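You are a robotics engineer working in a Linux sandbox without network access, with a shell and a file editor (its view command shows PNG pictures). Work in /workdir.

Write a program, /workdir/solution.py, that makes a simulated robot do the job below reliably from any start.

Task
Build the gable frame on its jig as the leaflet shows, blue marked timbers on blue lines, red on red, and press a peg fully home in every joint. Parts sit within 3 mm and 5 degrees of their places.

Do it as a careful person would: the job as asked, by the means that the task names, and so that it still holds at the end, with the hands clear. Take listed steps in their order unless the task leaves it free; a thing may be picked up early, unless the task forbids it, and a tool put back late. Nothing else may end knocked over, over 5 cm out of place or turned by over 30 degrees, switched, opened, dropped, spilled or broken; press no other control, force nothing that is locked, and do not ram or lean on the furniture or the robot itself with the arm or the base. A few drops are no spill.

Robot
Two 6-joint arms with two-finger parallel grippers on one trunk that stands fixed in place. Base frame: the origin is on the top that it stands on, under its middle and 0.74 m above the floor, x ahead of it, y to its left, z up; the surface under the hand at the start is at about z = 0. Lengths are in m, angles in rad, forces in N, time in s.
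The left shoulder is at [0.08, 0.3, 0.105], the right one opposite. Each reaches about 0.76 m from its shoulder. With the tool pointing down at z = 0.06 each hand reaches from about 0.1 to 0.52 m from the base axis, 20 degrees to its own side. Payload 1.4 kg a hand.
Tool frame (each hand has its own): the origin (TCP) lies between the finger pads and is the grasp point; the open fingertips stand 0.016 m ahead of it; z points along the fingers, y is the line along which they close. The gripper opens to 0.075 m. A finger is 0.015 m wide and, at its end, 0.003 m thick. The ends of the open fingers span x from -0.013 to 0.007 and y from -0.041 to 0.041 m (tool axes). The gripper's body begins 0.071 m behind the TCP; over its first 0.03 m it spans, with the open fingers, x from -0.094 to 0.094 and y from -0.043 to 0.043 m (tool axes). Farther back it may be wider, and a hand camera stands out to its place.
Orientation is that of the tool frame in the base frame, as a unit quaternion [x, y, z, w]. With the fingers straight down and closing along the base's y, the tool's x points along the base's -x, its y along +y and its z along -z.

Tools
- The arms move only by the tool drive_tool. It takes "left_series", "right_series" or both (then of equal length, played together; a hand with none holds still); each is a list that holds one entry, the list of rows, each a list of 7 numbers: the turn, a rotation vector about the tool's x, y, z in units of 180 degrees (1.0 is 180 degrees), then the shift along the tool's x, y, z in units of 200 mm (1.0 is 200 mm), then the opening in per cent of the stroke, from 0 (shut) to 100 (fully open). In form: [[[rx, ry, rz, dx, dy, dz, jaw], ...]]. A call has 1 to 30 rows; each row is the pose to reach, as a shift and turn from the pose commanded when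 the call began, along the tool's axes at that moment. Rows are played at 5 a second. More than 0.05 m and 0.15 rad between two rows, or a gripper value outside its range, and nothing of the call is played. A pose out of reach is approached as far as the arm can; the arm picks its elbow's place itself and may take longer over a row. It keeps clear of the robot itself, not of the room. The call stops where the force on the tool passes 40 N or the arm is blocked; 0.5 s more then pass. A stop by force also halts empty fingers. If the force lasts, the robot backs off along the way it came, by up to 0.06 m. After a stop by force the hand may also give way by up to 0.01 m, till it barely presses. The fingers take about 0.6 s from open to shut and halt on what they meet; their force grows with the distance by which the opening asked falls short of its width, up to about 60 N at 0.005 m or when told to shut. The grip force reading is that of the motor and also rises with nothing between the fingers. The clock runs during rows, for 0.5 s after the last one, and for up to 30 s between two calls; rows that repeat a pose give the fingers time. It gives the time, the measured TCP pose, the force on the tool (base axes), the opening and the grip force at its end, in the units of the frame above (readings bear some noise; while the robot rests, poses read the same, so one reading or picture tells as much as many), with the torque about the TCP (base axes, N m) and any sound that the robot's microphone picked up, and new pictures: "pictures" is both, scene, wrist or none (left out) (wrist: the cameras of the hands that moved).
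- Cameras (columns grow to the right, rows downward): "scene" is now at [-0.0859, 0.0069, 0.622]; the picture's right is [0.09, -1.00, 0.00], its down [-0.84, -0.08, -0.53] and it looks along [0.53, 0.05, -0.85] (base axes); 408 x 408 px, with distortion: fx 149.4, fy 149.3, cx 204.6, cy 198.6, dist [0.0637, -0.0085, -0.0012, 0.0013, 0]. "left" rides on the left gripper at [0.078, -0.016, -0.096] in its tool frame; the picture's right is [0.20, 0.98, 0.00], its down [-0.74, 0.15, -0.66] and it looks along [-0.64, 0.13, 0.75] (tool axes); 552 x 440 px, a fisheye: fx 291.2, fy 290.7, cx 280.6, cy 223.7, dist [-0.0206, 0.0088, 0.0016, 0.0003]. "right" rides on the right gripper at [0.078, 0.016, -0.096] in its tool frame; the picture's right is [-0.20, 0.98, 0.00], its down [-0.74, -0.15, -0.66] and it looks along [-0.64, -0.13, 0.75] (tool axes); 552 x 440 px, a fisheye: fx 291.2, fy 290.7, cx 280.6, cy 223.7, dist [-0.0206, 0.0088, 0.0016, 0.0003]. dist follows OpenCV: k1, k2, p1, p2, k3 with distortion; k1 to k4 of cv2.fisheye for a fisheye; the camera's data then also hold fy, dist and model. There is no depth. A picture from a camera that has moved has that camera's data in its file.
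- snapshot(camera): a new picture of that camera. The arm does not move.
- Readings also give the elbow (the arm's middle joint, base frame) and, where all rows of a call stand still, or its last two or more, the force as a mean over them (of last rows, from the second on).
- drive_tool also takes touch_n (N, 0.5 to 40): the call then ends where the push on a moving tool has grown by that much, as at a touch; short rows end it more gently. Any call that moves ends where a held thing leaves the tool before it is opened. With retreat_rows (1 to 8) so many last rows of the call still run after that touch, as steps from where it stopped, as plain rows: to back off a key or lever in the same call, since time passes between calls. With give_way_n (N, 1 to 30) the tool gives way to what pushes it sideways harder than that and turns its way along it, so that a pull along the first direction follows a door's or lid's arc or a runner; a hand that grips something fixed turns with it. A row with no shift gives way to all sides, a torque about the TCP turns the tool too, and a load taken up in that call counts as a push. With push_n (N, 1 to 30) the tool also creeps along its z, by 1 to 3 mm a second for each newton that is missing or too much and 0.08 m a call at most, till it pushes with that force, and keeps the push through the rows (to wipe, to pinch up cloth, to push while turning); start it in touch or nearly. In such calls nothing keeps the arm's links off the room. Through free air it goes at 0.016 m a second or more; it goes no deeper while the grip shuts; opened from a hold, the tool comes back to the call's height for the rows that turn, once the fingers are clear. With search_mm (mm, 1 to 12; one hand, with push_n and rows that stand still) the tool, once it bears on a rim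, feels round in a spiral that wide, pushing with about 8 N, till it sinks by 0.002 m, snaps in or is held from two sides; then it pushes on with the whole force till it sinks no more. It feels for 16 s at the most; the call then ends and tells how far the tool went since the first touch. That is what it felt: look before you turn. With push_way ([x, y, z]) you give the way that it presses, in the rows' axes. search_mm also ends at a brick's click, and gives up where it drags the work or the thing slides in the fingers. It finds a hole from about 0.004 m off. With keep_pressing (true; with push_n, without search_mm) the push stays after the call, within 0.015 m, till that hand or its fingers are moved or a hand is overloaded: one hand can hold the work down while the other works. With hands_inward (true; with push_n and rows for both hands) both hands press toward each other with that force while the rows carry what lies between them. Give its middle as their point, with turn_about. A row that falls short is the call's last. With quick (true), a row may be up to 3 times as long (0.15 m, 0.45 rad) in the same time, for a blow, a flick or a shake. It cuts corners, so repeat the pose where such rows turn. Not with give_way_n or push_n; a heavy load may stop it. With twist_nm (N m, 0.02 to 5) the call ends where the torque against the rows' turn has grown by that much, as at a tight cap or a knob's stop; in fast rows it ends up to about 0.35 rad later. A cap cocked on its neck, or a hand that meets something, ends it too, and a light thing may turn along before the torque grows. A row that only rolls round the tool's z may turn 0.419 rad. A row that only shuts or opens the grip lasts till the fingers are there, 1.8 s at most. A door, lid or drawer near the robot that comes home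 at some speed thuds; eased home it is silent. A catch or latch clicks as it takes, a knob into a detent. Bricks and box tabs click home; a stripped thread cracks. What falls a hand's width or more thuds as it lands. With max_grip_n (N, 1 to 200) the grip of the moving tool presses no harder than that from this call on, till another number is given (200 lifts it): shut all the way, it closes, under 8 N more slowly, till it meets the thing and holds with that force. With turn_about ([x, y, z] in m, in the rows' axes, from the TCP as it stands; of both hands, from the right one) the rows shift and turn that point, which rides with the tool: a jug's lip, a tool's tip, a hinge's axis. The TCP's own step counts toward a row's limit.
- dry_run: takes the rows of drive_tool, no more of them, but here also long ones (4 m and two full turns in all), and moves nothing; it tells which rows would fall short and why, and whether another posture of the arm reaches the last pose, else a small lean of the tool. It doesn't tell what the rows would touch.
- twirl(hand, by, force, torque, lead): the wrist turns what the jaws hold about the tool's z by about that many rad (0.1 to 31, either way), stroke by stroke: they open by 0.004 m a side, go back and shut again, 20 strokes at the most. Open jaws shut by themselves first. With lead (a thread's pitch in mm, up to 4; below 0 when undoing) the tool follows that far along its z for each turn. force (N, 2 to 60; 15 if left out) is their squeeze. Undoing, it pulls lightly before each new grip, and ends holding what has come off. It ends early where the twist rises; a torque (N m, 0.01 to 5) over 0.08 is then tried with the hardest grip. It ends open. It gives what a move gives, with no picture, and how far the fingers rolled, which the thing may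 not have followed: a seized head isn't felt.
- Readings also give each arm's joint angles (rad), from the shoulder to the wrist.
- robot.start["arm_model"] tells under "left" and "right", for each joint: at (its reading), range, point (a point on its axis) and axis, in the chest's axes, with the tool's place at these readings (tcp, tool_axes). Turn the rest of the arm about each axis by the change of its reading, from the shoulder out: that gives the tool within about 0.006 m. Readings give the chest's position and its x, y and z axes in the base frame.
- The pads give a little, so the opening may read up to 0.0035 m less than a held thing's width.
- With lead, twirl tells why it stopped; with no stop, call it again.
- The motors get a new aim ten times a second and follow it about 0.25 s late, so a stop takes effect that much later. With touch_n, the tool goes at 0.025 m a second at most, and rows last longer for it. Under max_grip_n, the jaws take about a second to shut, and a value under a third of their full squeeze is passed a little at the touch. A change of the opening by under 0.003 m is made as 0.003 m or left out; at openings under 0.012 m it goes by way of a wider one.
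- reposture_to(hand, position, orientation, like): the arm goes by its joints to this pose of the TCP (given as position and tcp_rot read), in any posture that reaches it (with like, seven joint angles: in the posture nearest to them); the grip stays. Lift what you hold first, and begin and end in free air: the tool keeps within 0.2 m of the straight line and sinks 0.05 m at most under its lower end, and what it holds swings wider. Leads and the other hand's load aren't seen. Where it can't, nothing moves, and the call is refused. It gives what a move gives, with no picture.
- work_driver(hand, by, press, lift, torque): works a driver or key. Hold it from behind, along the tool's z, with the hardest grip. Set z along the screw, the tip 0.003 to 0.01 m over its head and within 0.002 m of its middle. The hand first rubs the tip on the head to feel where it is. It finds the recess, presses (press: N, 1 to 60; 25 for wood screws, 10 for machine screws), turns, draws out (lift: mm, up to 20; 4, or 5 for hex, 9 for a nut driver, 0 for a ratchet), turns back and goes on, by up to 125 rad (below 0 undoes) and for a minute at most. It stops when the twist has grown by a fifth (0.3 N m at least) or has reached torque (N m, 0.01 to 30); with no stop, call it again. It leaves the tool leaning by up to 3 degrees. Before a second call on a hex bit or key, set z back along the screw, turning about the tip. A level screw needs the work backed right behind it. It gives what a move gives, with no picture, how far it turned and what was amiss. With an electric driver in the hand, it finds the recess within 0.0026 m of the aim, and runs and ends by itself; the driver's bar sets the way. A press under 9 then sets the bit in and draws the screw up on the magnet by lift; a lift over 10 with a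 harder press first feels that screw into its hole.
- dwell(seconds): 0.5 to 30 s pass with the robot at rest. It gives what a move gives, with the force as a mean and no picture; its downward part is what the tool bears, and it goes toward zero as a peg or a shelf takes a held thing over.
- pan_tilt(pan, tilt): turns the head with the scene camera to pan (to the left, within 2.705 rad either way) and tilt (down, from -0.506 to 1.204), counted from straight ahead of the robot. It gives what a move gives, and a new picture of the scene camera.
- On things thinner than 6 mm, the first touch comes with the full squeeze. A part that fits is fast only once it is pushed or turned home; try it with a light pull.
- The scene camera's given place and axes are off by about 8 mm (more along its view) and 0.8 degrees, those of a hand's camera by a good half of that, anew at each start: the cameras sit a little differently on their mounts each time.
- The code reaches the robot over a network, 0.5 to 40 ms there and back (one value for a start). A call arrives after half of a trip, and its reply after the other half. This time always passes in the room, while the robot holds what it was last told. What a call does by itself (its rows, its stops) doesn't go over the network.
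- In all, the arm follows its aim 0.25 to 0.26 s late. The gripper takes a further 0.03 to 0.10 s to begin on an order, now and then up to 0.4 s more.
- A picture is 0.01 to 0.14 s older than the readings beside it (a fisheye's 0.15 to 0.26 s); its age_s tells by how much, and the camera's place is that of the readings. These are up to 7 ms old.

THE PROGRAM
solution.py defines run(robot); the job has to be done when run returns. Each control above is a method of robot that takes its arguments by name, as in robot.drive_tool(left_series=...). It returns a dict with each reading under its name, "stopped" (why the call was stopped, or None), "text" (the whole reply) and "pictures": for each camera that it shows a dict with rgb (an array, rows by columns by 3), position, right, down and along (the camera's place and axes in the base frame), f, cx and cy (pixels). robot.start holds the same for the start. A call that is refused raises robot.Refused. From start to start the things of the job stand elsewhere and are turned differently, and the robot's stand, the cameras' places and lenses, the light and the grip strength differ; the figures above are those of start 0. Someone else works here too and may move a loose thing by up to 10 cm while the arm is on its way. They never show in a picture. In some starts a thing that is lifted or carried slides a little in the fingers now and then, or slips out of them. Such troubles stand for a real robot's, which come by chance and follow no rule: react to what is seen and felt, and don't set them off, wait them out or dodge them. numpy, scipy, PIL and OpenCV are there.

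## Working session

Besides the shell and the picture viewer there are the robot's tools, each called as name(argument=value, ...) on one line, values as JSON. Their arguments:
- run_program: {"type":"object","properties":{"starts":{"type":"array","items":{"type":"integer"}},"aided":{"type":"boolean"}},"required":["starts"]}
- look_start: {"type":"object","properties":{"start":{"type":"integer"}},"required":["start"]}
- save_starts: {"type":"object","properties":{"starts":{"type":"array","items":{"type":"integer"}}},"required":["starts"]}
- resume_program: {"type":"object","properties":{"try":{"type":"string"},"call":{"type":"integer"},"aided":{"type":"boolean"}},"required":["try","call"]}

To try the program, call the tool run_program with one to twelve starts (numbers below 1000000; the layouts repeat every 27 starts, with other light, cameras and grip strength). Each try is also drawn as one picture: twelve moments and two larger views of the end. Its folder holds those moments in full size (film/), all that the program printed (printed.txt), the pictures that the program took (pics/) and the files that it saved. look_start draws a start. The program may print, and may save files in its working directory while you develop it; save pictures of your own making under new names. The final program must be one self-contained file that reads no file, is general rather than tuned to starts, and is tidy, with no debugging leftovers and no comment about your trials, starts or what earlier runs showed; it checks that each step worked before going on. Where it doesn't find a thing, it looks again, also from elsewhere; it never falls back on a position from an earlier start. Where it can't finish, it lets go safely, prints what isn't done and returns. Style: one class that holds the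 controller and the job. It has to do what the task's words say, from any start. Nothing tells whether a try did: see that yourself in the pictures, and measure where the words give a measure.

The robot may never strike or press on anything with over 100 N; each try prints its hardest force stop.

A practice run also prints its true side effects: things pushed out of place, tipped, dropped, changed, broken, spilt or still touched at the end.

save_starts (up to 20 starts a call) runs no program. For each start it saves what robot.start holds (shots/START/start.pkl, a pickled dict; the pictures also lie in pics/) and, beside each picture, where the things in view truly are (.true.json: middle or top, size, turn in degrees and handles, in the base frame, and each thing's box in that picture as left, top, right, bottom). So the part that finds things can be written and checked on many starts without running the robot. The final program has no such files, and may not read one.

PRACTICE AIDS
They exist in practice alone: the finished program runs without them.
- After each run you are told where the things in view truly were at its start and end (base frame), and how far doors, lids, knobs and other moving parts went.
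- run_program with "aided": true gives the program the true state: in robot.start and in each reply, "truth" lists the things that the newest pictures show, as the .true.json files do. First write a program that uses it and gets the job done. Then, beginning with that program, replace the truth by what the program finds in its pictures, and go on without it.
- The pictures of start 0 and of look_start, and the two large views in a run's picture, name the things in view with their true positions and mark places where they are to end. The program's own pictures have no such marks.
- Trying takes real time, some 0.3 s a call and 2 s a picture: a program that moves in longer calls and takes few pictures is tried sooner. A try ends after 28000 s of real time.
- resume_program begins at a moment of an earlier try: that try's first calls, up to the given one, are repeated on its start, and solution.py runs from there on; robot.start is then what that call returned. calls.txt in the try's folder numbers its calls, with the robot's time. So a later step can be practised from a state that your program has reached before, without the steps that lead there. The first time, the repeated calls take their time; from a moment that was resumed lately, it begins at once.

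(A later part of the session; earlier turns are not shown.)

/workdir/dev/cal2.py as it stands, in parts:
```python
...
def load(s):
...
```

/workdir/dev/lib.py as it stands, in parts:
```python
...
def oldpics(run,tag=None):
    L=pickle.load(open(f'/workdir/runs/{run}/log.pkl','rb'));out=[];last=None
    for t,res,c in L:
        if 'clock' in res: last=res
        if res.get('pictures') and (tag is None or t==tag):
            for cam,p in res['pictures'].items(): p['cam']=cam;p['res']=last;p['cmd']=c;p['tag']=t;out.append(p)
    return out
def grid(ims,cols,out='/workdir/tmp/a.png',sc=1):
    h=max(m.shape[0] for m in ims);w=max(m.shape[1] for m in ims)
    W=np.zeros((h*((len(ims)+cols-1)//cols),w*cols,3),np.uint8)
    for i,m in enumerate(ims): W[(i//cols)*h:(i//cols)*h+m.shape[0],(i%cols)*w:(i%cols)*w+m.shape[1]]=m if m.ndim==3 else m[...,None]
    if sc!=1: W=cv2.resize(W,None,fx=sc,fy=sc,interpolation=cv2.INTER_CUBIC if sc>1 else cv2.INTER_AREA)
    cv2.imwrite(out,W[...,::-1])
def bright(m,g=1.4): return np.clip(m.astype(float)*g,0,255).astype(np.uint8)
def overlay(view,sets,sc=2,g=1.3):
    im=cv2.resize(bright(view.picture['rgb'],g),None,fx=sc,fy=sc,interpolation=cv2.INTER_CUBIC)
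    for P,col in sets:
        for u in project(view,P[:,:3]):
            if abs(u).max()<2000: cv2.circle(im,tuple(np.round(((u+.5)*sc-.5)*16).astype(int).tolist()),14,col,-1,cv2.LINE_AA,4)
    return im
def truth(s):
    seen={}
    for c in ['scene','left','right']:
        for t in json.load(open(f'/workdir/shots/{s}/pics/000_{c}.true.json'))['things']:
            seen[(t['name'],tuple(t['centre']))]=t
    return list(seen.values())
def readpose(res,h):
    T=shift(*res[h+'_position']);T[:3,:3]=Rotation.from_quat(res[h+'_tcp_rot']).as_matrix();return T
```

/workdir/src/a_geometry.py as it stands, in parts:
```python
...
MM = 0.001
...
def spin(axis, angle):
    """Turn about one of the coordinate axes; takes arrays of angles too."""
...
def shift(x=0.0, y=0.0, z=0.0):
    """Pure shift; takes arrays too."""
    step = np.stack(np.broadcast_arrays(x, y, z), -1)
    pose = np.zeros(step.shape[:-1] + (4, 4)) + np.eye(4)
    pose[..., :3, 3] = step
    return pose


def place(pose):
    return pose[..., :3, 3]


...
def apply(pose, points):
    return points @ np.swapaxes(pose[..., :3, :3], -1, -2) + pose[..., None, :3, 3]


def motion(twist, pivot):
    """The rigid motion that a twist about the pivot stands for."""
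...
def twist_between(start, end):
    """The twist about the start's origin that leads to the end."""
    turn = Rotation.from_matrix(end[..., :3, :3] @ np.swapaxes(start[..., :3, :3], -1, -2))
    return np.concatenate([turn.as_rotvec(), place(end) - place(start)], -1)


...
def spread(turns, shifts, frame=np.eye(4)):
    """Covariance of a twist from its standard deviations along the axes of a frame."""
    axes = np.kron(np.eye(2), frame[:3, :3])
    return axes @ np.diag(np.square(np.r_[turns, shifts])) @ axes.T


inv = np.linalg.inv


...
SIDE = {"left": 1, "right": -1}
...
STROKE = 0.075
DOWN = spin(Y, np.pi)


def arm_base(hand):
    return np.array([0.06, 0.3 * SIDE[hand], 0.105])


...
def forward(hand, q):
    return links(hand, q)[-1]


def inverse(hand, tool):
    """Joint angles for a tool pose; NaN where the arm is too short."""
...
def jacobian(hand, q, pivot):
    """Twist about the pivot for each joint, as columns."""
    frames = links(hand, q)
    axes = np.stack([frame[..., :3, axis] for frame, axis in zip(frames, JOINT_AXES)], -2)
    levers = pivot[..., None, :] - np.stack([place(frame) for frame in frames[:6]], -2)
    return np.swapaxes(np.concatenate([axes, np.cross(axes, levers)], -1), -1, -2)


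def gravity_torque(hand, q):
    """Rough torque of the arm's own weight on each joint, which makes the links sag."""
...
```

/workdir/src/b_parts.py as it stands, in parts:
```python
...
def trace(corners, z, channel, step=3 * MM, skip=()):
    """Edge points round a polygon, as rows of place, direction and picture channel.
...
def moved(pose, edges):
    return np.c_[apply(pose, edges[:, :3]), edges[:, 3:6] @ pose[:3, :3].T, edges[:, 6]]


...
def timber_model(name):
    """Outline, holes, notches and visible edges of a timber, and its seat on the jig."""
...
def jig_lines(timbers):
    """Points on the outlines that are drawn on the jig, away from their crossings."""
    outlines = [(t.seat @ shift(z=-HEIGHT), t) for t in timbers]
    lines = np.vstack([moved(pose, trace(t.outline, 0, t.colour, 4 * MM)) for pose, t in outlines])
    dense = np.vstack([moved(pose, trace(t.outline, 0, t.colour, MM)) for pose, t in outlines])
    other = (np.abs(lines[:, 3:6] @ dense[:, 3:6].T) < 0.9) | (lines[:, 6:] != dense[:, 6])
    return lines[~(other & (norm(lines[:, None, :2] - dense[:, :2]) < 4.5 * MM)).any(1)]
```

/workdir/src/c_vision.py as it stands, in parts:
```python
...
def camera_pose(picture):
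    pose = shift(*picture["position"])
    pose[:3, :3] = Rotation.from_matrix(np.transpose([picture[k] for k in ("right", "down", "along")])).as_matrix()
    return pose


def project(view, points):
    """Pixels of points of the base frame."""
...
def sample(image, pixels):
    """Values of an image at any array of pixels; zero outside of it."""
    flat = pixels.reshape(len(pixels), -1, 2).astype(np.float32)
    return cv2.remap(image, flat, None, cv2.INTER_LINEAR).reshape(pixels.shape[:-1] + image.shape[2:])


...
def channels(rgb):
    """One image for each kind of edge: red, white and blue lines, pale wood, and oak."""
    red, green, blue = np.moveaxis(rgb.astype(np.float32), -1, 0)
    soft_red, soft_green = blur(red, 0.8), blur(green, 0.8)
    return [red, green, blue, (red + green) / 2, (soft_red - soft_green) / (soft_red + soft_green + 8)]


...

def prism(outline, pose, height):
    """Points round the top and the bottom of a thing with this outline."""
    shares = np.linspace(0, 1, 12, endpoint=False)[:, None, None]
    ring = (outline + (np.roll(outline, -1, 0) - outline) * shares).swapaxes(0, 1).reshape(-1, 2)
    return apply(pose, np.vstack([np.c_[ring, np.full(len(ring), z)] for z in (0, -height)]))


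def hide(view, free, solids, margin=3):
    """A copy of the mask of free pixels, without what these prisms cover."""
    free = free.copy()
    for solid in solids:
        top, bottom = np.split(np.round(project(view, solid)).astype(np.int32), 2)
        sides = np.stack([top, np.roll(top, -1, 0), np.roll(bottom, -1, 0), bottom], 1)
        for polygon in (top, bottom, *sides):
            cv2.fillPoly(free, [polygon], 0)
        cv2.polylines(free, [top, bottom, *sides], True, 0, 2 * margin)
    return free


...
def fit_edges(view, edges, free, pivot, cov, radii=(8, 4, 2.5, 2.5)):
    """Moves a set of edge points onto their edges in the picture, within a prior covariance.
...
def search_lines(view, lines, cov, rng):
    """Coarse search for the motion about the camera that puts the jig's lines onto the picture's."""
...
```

View /workdir/tmp/a.png

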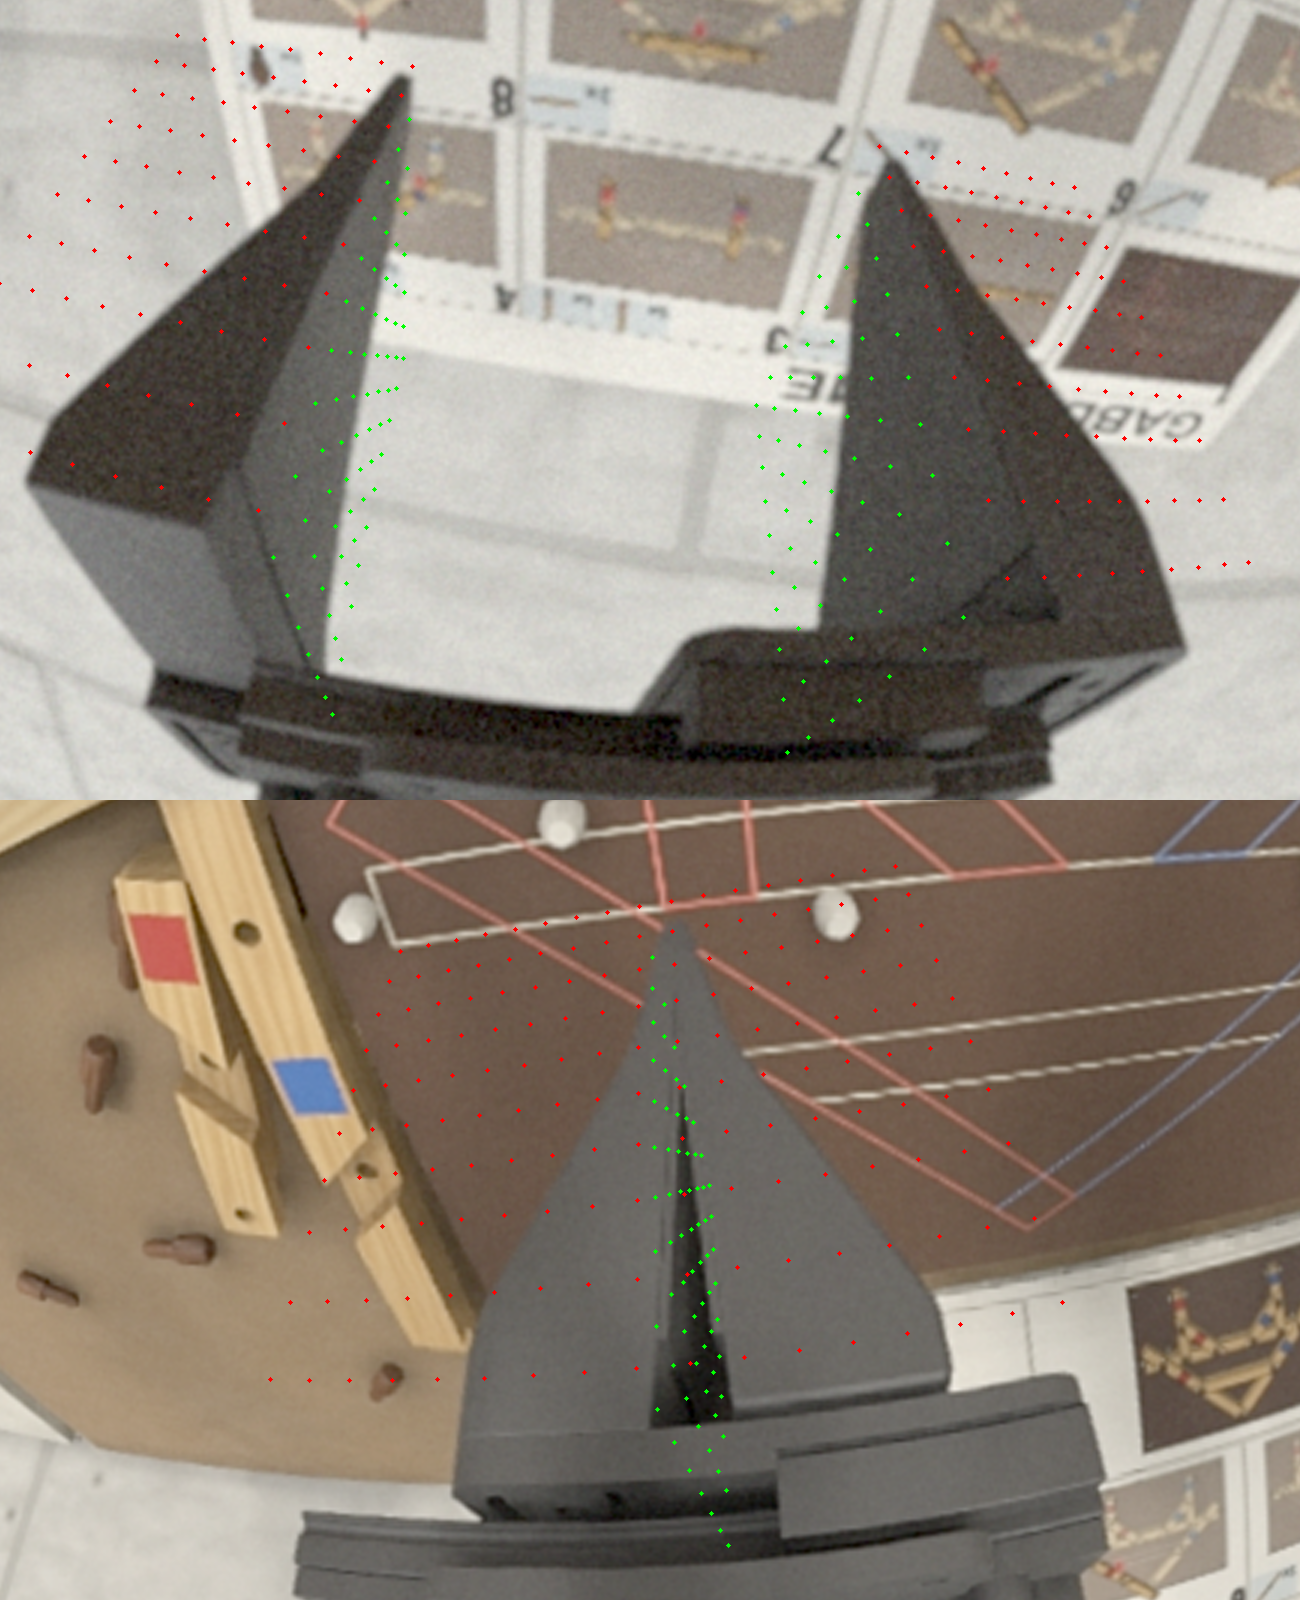

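```bash
cd /workdir && cat >> src/a_geometry.py <<'EOF'


def upright(hand, position, pitch=0.0, roll=0.0, lean=0.0):
    """A tool pose that points down, then is pitched away from its arm, leaned and rolled."""
    position = np.asarray(position, float)
    out = position - arm_base(hand)
    return (shift(*np.moveaxis(position, -1, 0)) @ spin(Z, np.arctan2(out[..., 1], out[..., 0]))
            @ spin(Y, -np.asarray(pitch)) @ spin(X, lean) @ DOWN @ spin(Z, roll))


def gripper_solids(opening):
    """The fingers and the gripper's body in the tool frame, each as two rings of points."""
    def ring(z, x0, x1, y0, y1):
        return around(np.array([(x0, y0), (x1, y0), (x1, y1), (x0, y1)]) * MM, z * MM, 3)

    solids = [np.vstack([ring(-66, -94, 14, -48, 48), ring(-110, -94, 14, -48, 48)])]
    for side in (-1, 1):
        rings = [ring(z, x0, x1, side * opening / MM / 2, side * (opening / MM / 2 + thick))
                 for z, x0, x1, thick in FINGER]
        solids += [np.vstack(pair) for pair in zip(rings, rings[1:])]
    return solids
EOF
python3 - <<'EOF'
import re
p='/workdir/src/a_geometry.py';s=open(p).read()
s=s.replace('''inv = np.linalg.inv
''','''def around(corners, z, count=12):
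    """Points at height z on the sides of a polygon, so many on each."""
    shares = np.linspace(0, 1, count, endpoint=False)[:, None, None]
    ring = (corners + (np.roll(corners, -1, 0) - corners) * shares).swapaxes(0, 1).reshape(-1, 2)
    return np.c_[ring, np.full(len(ring), z)]


inv = np.linalg.inv
''')
s=s.replace('''DOWN = spin(Y, np.pi)
''','''DOWN = spin(Y, np.pi)
# Sections of a finger in the tool frame (mm): z, from x, to x, thickness.
FINGER = ((16, -8, 6, 3), (-8, -18, 7, 9), (-50, -47, 8, 31), (-66, -58, 8, 31))
''')
open(p,'w').write(s)
p='/workdir/src/c_vision.py';s=open(p).read()
a=s.index('def prism');b=s.index('def hide')
s=s[:a]+'''def prism(thing, pose):
    """Two rings of points, round the top and the bottom of a flat thing."""
    return apply(pose, np.vstack([around(thing.outline, z) for z in (0, -thing.height)]))


'''+s[b:]
s+='''

def top_view(view, image, bounds, z, step):
    """The image as seen from above on the level z; rows run along x and columns along y."""
    (x0, x1), (y0, y1) = bounds
    xs, ys = np.meshgrid(np.arange(x0, x1, step), np.arange(y0, y1, step), indexing="ij")
    points = np.dstack([xs, ys, np.full_like(xs, z)])
    return sample(image, project(view, points)), points


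def spot_jig(picture):
    """Rough pose of the jig: the dark rectangle of its size in the scene camera's picture."""
    step = 4 * MM
    view = SimpleNamespace(picture=picture, pose=camera_pose(picture))
    shade, points = top_view(view, np.log(picture["rgb"][..., 1].astype(np.float32) + 8),
                             ((0.0, 0.9), (-0.6, 0.6)), BOARD_TOP, step)
    shade = np.minimum(shade, np.percentile(shade, 70))
    middle, half = BOARD.mean(0), np.ptp(BOARD, axis=0) / 2
    offsets = np.moveaxis(np.mgrid[-80:81, -80:81], 0, -1) * step
    found = []
    for angle in np.radians(np.arange(-20, 21, 2)):
        outside = (np.abs(offsets @ spin(Z, angle)[:2, :2] - middle) - half).max(-1)
        inner, outer = (outside < 0) & (outside > -20 * MM), (outside > 0) & (outside < 20 * MM)
        score = cv2.filter2D(shade, -1, outer / outer.sum() - inner / inner.sum())
        cell = np.unravel_index(score.argmax(), score.shape)
        found.append((score[cell], *points[cell][:2], angle))
    return np.array(max(found)[1:])
'''
open(p,'w').write(s)
EOF
cat > src/d_control.py <<'EOF'


# -------------------------------------------------------------------------------- controller

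DRAG = np.array([4, 12, 11, 7, 7, 6]) * MM  # how far each joint trails its aim (rad)
BACKLASH = 2 * MM  # how far a link trails its motor (rad)
JOINT_NOISE = 1.5 * MM  # what the calibration leaves unexplained in a joint (rad)
# Prior spread of an arm's calibration: joint offsets, sag per N m, and the camera's mount.
ARM_PRIOR = np.r_[0.02, 0.03, 0.03, 0.05, 0.04, 0.05, np.full(6, 0.004), np.full(3, 0.006), np.full(3, 0.003)]
JIG_PRIOR = np.array([0.025, 0.02, 0.05])
TRAVEL_FLOOR = 0.055  # nothing on the table or the jig reaches this high


class Trouble(Exception):
    """A step did not go as planned."""


class GableBuilder:
    """Holds the controller of both arms and does the job with it."""

    def __init__(self, robot):
        self.robot = robot
        self.reply = robot.start
        self.rng = np.random.default_rng(0)
        self.timbers = {name: timber_model(name) for name in TIMBERS}
        self.lines = jig_lines(self.timbers.values())
        self.arms = [self.new_arm(hand, 3 + 18 * i) for i, hand in enumerate(SIDE)]
        self.left, self.right = self.arms
        self.guess = np.r_[spot_jig(robot.start["pictures"]["scene"]), np.zeros(36)]
        self.prior = np.diag(np.r_[JIG_PRIOR, ARM_PRIOR, ARM_PRIOR]**2)
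        self.calibration, self.calibration_cov = self.guess.copy(), self.prior
        self.sightings = []

    def new_arm(self, hand, first):
        tool = self.read_pose(hand)
        q = inverse(hand, tool)
        return SimpleNamespace(hand=hand, q=q, want=q, aim=q, way=np.zeros(6), synced=False, opening=STROKE,
                               width=STROKE, held=None, grip=None, unknowns=slice(first, first + 18),
                               mount=inv(tool) @ camera_pose(self.reply["pictures"][hand]))

    def read_pose(self, hand):
        pose = shift(*self.reply[hand + "_position"])
        pose[:3, :3] = Rotation.from_quat(self.reply[hand + "_tcp_rot"]).as_matrix()
        return pose

    # ---- the calibrated model

    @property
    def jig(self):
        return shift(*self.calibration[:2], BOARD_TOP) @ spin(Z, self.calibration[2])

    def bias(self, arm, q):
        """True joint angles less the read ones."""
        offsets, sag, _ = np.split(self.calibration[arm.unknowns], 3)
        return offsets + sag * gravity_torque(arm.hand, q)

    def joints(self, arm, tool):
        """The joint readings at which the tool truly has this pose."""
        q = inverse(arm.hand, tool)
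        return q - self.bias(arm, q - self.calibration[arm.unknowns][:6])

    def link_angles(self, arm):
        return arm.q + BACKLASH * np.clip((arm.q - arm.aim) / DRAG, -1, 1)

    def tool(self, arm, q=None):
        """The tool's true pose, now or at these joint readings."""
        q = self.link_angles(arm) if q is None else q
        return forward(arm.hand, q + self.bias(arm, q))

    def mount(self, arm):
        """The camera's true pose in the tool frame."""
        return motion(self.calibration[arm.unknowns][12:], place(arm.mount)) @ arm.mount

    def camera_model(self, arm, q):
        """The camera's pose, its slope against the calibration, and its noise, relative to the jig."""
        tool = self.tool(arm, q)
        camera = tool @ self.mount(arm)
        joints = jacobian(arm.hand, q + self.bias(arm, q), place(camera))
        slope = np.zeros((6, len(self.calibration)))
        slope[:, arm.unknowns] = np.c_[joints, joints * gravity_torque(arm.hand, q), np.kron(np.eye(2), tool[:3, :3])]
        slope[3:5, :2] = -np.eye(2)
        slope[:, 2] = -np.r_[0, 0, 1, np.cross([0, 0, 1], place(camera) - place(self.jig))]
        return camera, slope, JOINT_NOISE**2 * joints @ joints.T + spread([5e-4] * 3, [2e-4] * 3)

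    def refit(self):
        """Fits the jig's pose and both arms' errors to all sightings of the jig."""
        for _ in range(4):
            information = inv(self.prior)
            pull = information @ (self.guess - self.calibration)
            for arm, q, seen, cov in self.sightings:
                camera, slope, noise = self.camera_model(arm, q)
                miss, weight = twist_between(camera, self.jig @ seen), inv(cov + noise)
                information += slope.T @ weight @ slope
                pull += slope.T @ weight @ miss
            self.calibration_cov = inv(information)
            self.calibration = self.calibration + self.calibration_cov @ pull

    # ---- seeing

    def make_view(self, arm, picture):
        """A picture with the camera's pose, the doubt in that pose, and the pixels that the gripper leaves free."""
        pose, slope, noise = self.camera_model(arm, self.link_angles(arm))
        view = SimpleNamespace(picture=picture, pose=pose, channels=channels(picture["rgb"]), arm=arm,
                               cov=slope @ self.calibration_cov @ slope.T + noise)
        rows, columns = np.indices(picture["rgb"].shape[:2])
        free = np.pad((np.hypot(columns - picture["cx"], rows - picture["cy"]) < 285)[6:-6, 6:-6], 6)
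        view.free = hide(view, free.astype(np.uint8), [apply(self.view_tool(view), solid)
                                                       for solid in gripper_solids(arm.width)])
        return view

    def view_tool(self, view):
        return view.pose @ inv(self.mount(view.arm))

    def sight_jig(self, view):
        """Adds a view of the bare jig to the calibration; tells whether the jig was seen."""
        lines = moved(self.jig, self.lines)
        if len(self.sightings) < 3 or np.trace(view.cov[:3, :3]) > 0.008**2:
            view.pose = inv(search_lines(view, lines, view.cov, self.rng)) @ view.pose
        fit = fit_edges(view, lines, view.free, place(view.pose), spread([0.02] * 3, [0.005] * 3), (6, 4, 2.5, 2.5))
        view.pose = inv(fit.motion) @ view.pose
        if fit.count < 80 or fit.share < 0.6:
            return False
        self.sightings.append((view.arm, self.link_angles(view.arm), inv(self.jig) @ view.pose, fit.cov))
        self.refit()
        return True
EOF
sed -i 's/\[a-c\]_/[a-z]_/' dev/lib.py
cat >> dev/lib.py <<'EOF'
def offline(run):
    s=int(run.split('start')[1]); st=pickle.load(open(f'/workdir/shots/{s}/start.pkl','rb'))
    return GableBuilder(SimpleNamespace(start=st))
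def oldview(g,p):
    h=p['cam'];arm=g.left if h=='left' else g.right
    arm.q=inverse(h,readpose(p['res'],h));T=shift(*p['cmd'][h][0]);T[:3,:3]=p['cmd'][h][1];arm.aim=inverse(h,T);arm.width=p['res'][h+'_grip_width']
    return g.make_view(arm,p)
EOF
cat > tmp/t3.py <<'EOF'
exec(open('/workdir/dev/lib.py').read())
for run in ['004_start0','005_start0','005_start1','005_start2','005_start3']:
    g=offline(run);print(run,'guess',g.guess[:3]);P=oldpics(run,'jig');t=time.time();ok=[]
    L=[p for p in P if p['cam']=='left'];R=[p for p in P if p['cam']=='right']
    errs=[]
    for k,p in enumerate(L[:8]+R[:8]+L[8:]+R[8:]):
        v=oldview(g,p);T=v.pose.copy()
        if k>=16:
            f=fit_edges(v,moved(g.jig,g.lines),v.free,place(v.pose),spread([.02]*3,[.005]*3))
            if f.share>.6: errs.append(twist_between(g.view_tool(v),inv(f.motion)@g.view_tool(v))*1000)
        else: ok.append(int(g.sight_jig(v)))
    print(ok,round(time.time()-t,1),g.calibration[:3],np.sqrt(np.diag(g.calibration_cov))[:3]);print(g.calibration[3:].reshape(2,18)*1000);print('pred rms',np.sqrt(np.mean(np.square(errs),0)),len(errs),len(P)-16)
    if run[2]=='4': pickle.dump((g.calibration,g.calibration_cov),open('tmp/cal004.pkl','wb'))
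    del P,L,R
EOF
python3 tmp/t3.py
```

```text
004_start0 guess [0.416 0.104 0.035]
[1, 1, 1, 0, 1, 1, 1, 1, 1, 1, 1, 1, 1, 1, 1, 1] 11.0 [0.358 0.09  0.035] [0.001 0.001 0.003]
[[ 34.254  -1.225  42.499  21.221   0.692 -15.702   0.     -0.442   3.708   4.789  -0.373  -0.      1.286  -3.951  -0.371   0.861   0.175  -0.299]
 [ 26.919  15.401   3.215 -10.701  19.731 -56.545   0.     -0.626   0.756   8.797   0.03   -0.      0.984  -1.649   1.346   2.703  -4.054   5.296]]
pred rms [2.787 3.222 3.462 2.405 1.267 1.191] 6 6
005_start0 guess [0.416 0.104 0.035]
[1, 1, 1, 1, 1, 1, 1, 1, 1, 1, 1, 1, 1, 1, 1, 1] 12.3 [0.359 0.09  0.035] [0.001 0.001 0.002]
[[ 37.215 -14.498  12.457  46.814  -1.838 -11.777   0.      2.137   4.226   0.668  -1.24   -0.      0.753  -1.725  -0.065   0.054  -0.222   5.284]
 [ 22.829   4.462  10.848 -20.402  22.427 -63.396   0.      0.883   1.455   0.966  -2.476  -0.      2.316  -0.256   1.004   2.17   -3.628   2.5  ]]
pred rms [3.39  3.425 2.517 0.95  0.726 1.172] 40 40
005_start1 guess [ 0.032 -0.416  0.349]
[0, 0, 0, 0, 0, 0, 0, 0, 0, 0, 0, 0, 0, 0, 0, 0] 18.0 [ 0.032 -0.416  0.349] [0.025 0.02  0.05 ]
[[0. 0. 0. 0. 0. 0. 0. 0. 0. 0. 0. 0. 0. 0. 0. 0. 0. 0.]
 [0. 0. 0. 0. 0. 0. 0. 0. 0. 0. 0. 0. 0. 0. 0. 0. 0. 0.]]
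pred rms nan 0 40
005_start2 guess [ 0.312  0.092 -0.035]
[1, 1, 1, 1, 1, 1, 1, 1, 1, 1, 1, 1, 1, 1, 1, 1] 11.6 [0.263 0.086 0.031] [0.001 0.001 0.002]
[[ 21.129 -14.113  22.356  19.653  16.055  21.412   0.      1.364   2.921   1.449  -2.829   0.      0.513   4.269  -0.257   1.273   0.995   6.626]
 [ 34.32    2.628   2.337 -30.63  -18.81  -10.014   0.      0.521   1.871   3.391  -0.16   -0.      1.138  -4.258   0.821   2.684  -1.623  -2.052]]
pred rms [2.796 2.611 2.163 0.785 0.678 0.705] 40 40
005_start3 guess [0.312 0.064 0.   ]
[1, 1, 1, 1, 1, 1, 1, 1, 1, 1, 1, 1, 1, 1, 1, 1] 14.5 [0.316 0.078 0.001] [0.001 0.001 0.002]
[[  7.852 -10.946   8.268   3.165 -22.35  -10.487   0.      1.641   2.409   1.111  -3.394   0.      2.014  -1.387   0.528   6.87   -2.319   0.582]
 [ -1.715   8.471   3.298   7.839  -4.62  -73.284   0.      0.165   0.991   2.514   0.875   0.     -4.012  -0.12   -0.142   1.669  -1.657  -2.569]]
pred rms [4.405 2.394 2.314 0.829 0.812 0.955] 40 40
numpy/_core/fromnumeric.py:3860: RuntimeWarning: Mean of empty slice.
  return _methods._mean(a, axis=axis, dtype=dtype,
numpy/_core/_methods.py:144: RuntimeWarning: invalid value encountered in scalar divide
  ret = ret.dtype.type(ret / rcount)
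```

```bash
cd /workdir && cat > tmp/t4.py <<'EOF'
exec(open('/workdir/dev/lib.py').read())
known={0:(0.358,0.09,0.035),2:(0.263,0.086,0.031),3:(.316,.078,0)}
ims=[]
for s in range(20):
    st=pickle.load(open(f'/workdir/shots/{s}/start.pkl','rb'));p=st['pictures']['scene']
    v=SimpleNamespace(picture=p,pose=camera_pose(p))
    im,pts=top_view(v,p['rgb'],((0,.9),(-.5,.5)),BOARD_TOP,.003);im=bright(im,1.3).copy()
    for g,col in ((spot_jig(p),(0,255,0)),(known.get(s),(255,255,0))):
        if g is None: continue
        Q=apply(shift(*g[:2])@spin(Z,g[2]),around(BOARD,0,1))
        cv2.polylines(im,[np.round(np.c_[(Q[:,1]+.5)/.003,Q[:,0]/.003]).astype(np.int32)],True,col,1)
    ims.append(im[::-1,::-1])
grid(ims,5)
EOF
python3 tmp/t4.py
```

```text
(no output)
```

View /workdir/tmp/a.png

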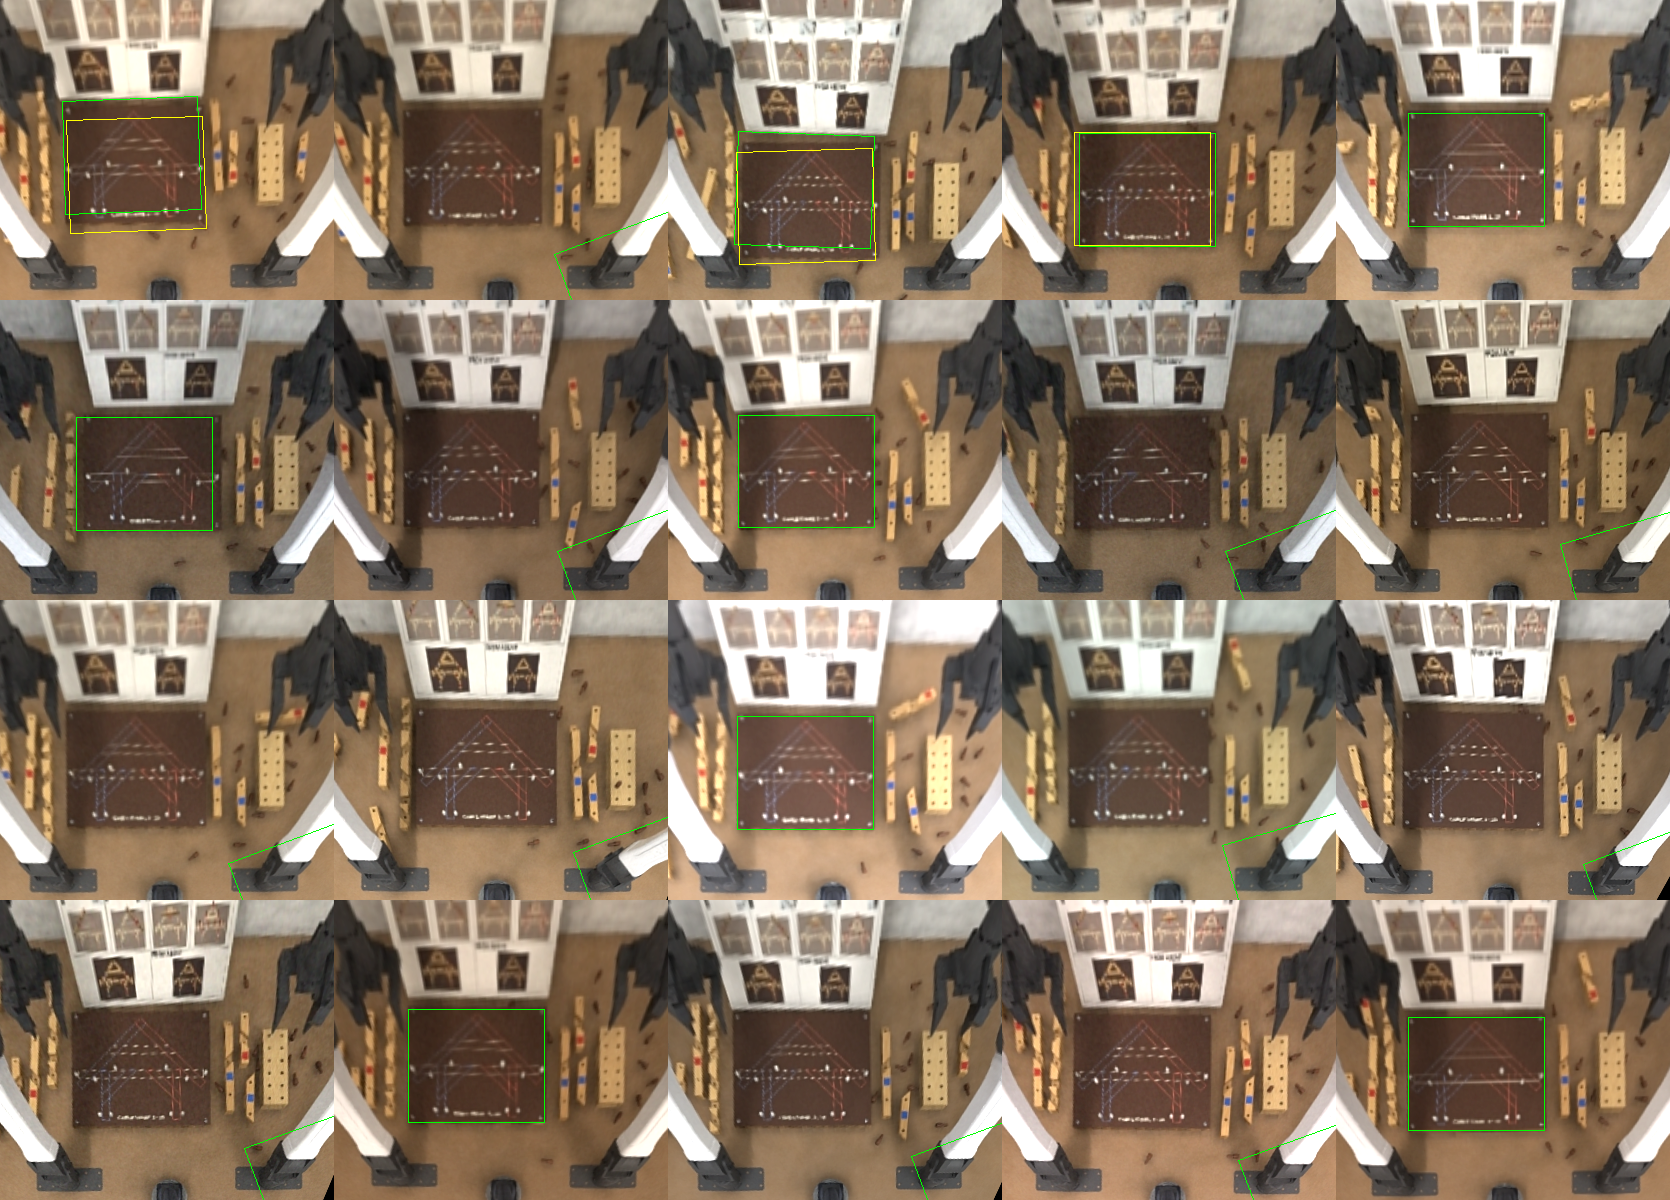

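```bash
cd /workdir && python3 - <<'EOF'
p='/workdir/src/c_vision.py';s=open(p).read()
a=s.index('def spot_jig')
s=s[:a]+'''def spot_jig(picture):
    """Rough place and heading of the jig: in the scene picture it is darker than all four sides round it."""
    step = 4 * MM
    view = SimpleNamespace(picture=picture, pose=camera_pose(picture))
    shade, points = top_view(view, np.log(picture["rgb"][..., 1].astype(np.float32) + 8),
                             ((0.0, 0.9), (-0.5, 0.6)), BOARD_TOP, step)
    shade = np.clip(shade, *np.percentile(shade[20:150, 50:-50], (15, 55)))
    offsets = np.moveaxis(np.mgrid[-80:81, -80:81], 0, -1) * step
    found = []
    for angle in np.radians(np.arange(-20, 21, 2)):
        local = offsets @ spin(Z, angle)[:2, :2]
        beyond = np.dstack([BOARD.min(0) - local, local - BOARD.max(0)])
        depth, side = beyond.max(-1), beyond.argmax(-1)
        score = 0.0
        for nearest in (side == i for i in range(4)):
            inner, outer = nearest & (depth < 0) & (depth > -24 * MM), nearest & (depth > 0) & (depth < 16 * MM)
            score = score + np.sqrt(np.maximum(cv2.filter2D(shade, -1, outer / outer.sum() - inner / inner.sum()), 0))
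        cell = np.unravel_index(score.argmax(), score.shape)
        found.append((score[cell], *points[cell][:2], angle))
    return np.array(max(found)[1:])
'''
open(p,'w').write(s)
EOF
python3 tmp/t4.py
```

```text
(no output)
```

View /workdir/tmp/a.png

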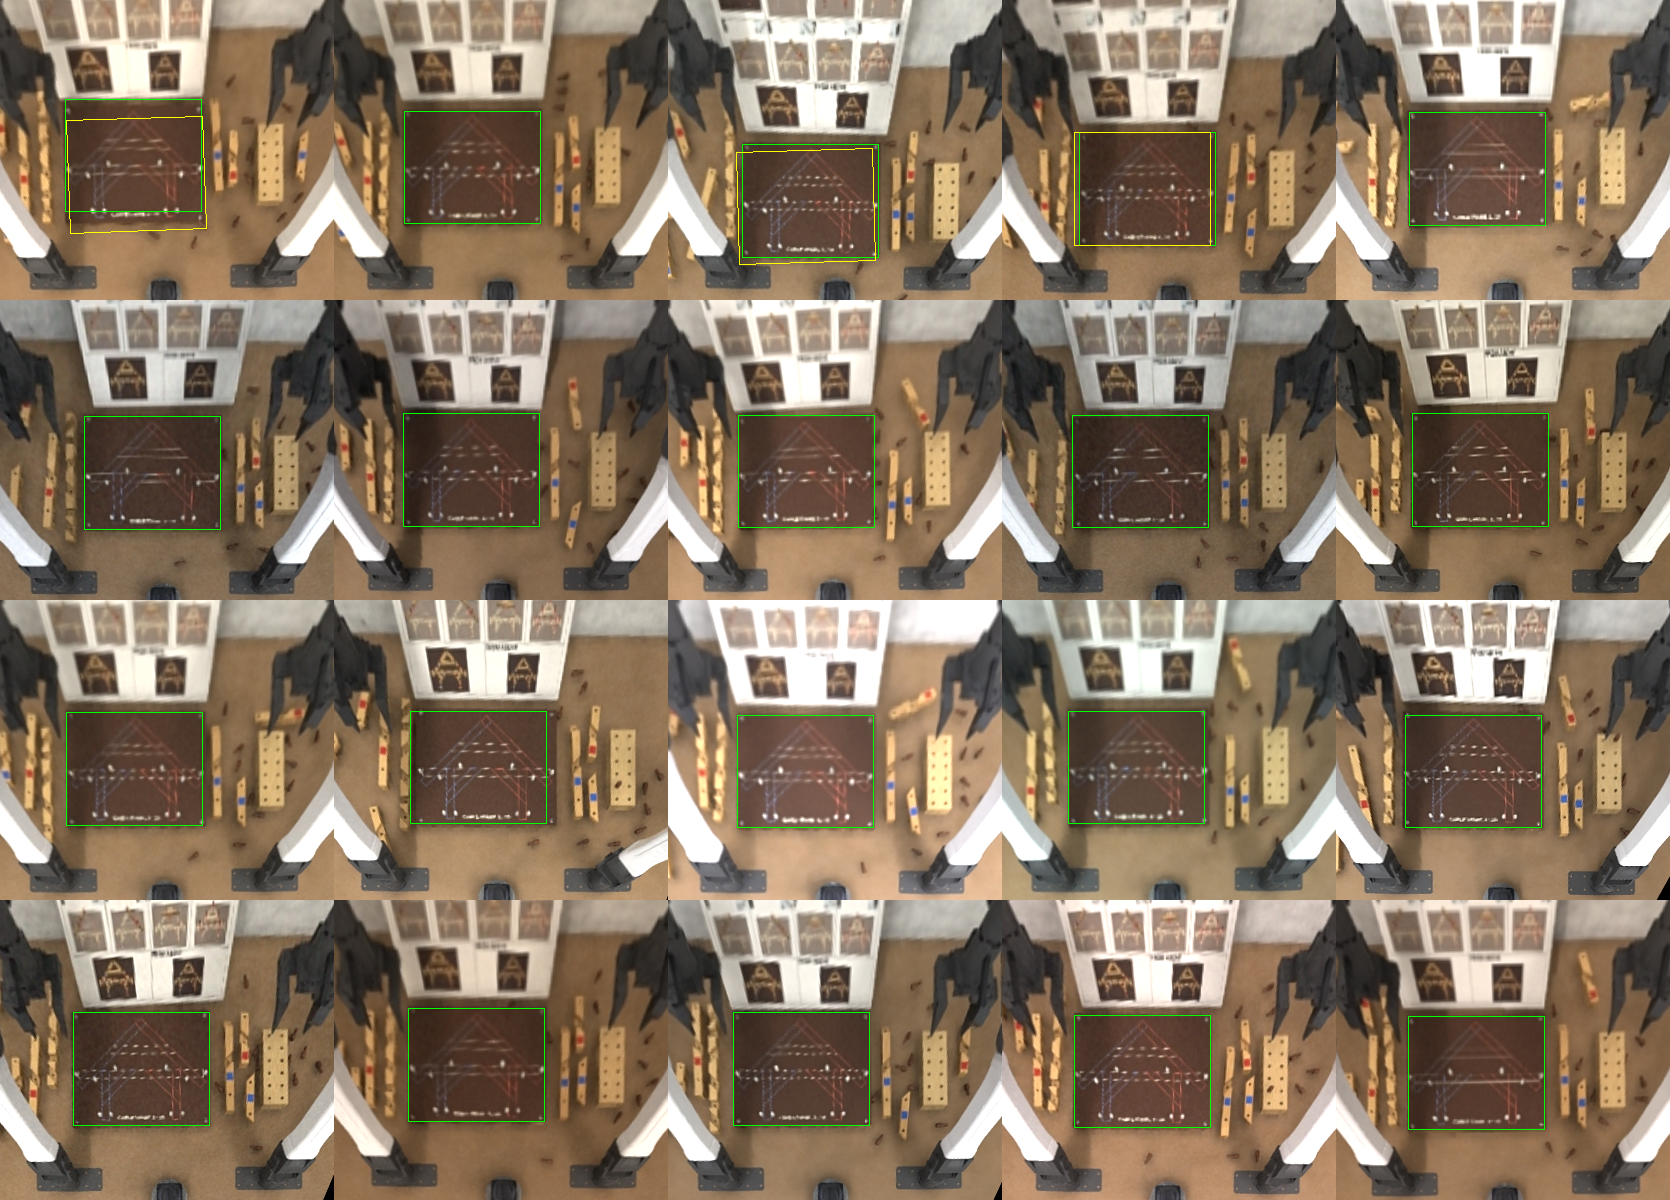

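```bash
cd /workdir && cat >> dev/lib.py <<'EOF'
def tname(n): return n.replace(' marked','')
EOF
cat > tmp/t5.py <<'EOF'
exec(open('/workdir/dev/lib.py').read())
g=offline('004_start0');g.calibration,g.calibration_cov=pickle.load(open('tmp/cal004.pkl','rb'))
TR={tname(t['name']):t for t in truth(0) if tname(t['name']) in TIMBERS}
P=oldpics('004_start0','timL')+oldpics('004_start0','timR')[:3]
ims=[];fits=[]
for k,p in enumerate(P):
    v=oldview(g,p);sets=[]
    for n,t in TR.items():
        m=g.timbers[n];best=None
        for flip in (0,np.pi):
            T=shift(*t['centre'][:2],HEIGHT)@spin(Z,np.radians(t['yaw'])+flip)
            f=fit_edges(v,moved(T,m.edges),v.free,place(T),spread([.005,.005,.02],[.004,.004,.002]),(12,8,4,2.5,2.5))
            if best is None or f.count>best[0].count: best=(f,T,flip)
        f,T,flip=best
        if f.count>30:
            print(k,n,round(flip),f.count,round(f.share,2),twist_between(T,f.motion@T)*1000);sets.append((moved(f.motion@T,m.edges),(0,255,0)));fits.append((k,n,f.motion@T,f.share))
    im=overlay(v,sets,2);im[cv2.resize(v.free,None,fx=2,fy=2)==0,2]+=50;ims.append(im[:700])
grid([ims[i] for i in (0,3,5,8)],2)
pickle.dump(fits,open('tmp/fits.pkl','wb'))
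EOF
python3 tmp/t5.py
```

```text
0 red rafter 3 113 0.59 [-0.977 -1.001 25.191  6.84   9.346 -1.513]
1 red brace 3 31 0.33 [-0.109 -0.356  8.428  0.19   7.282  1.392]
1 red rafter 3 124 0.61 [-1.22  -2.061 21.794  1.199  8.282 -1.462]
2 red brace 3 36 0.46 [-0.174 -0.943 16.246 -3.291  9.387  1.522]
3 blue post 0 50 0.64 [ -0.089  -3.78   25.416 -13.473   1.165   1.934]
3 red rafter 0 39 0.2 [-0.085  0.061 -1.296 -0.138  5.861 -0.078]
4 blue post 3 31 0.26 [-0.461 -0.612 14.361  2.792  0.514 -1.089]
4 red rafter 3 61 0.74 [-0.423 -2.077 28.349 -0.997  7.945 -3.207]
6 tie beam 0 35 0.13 [-0.139 -0.504 35.271  5.176 -0.34   3.084]
8 blue rafter 0 160 0.82 [-0.217  3.522 41.323 -5.242 10.347 -6.5  ]
```

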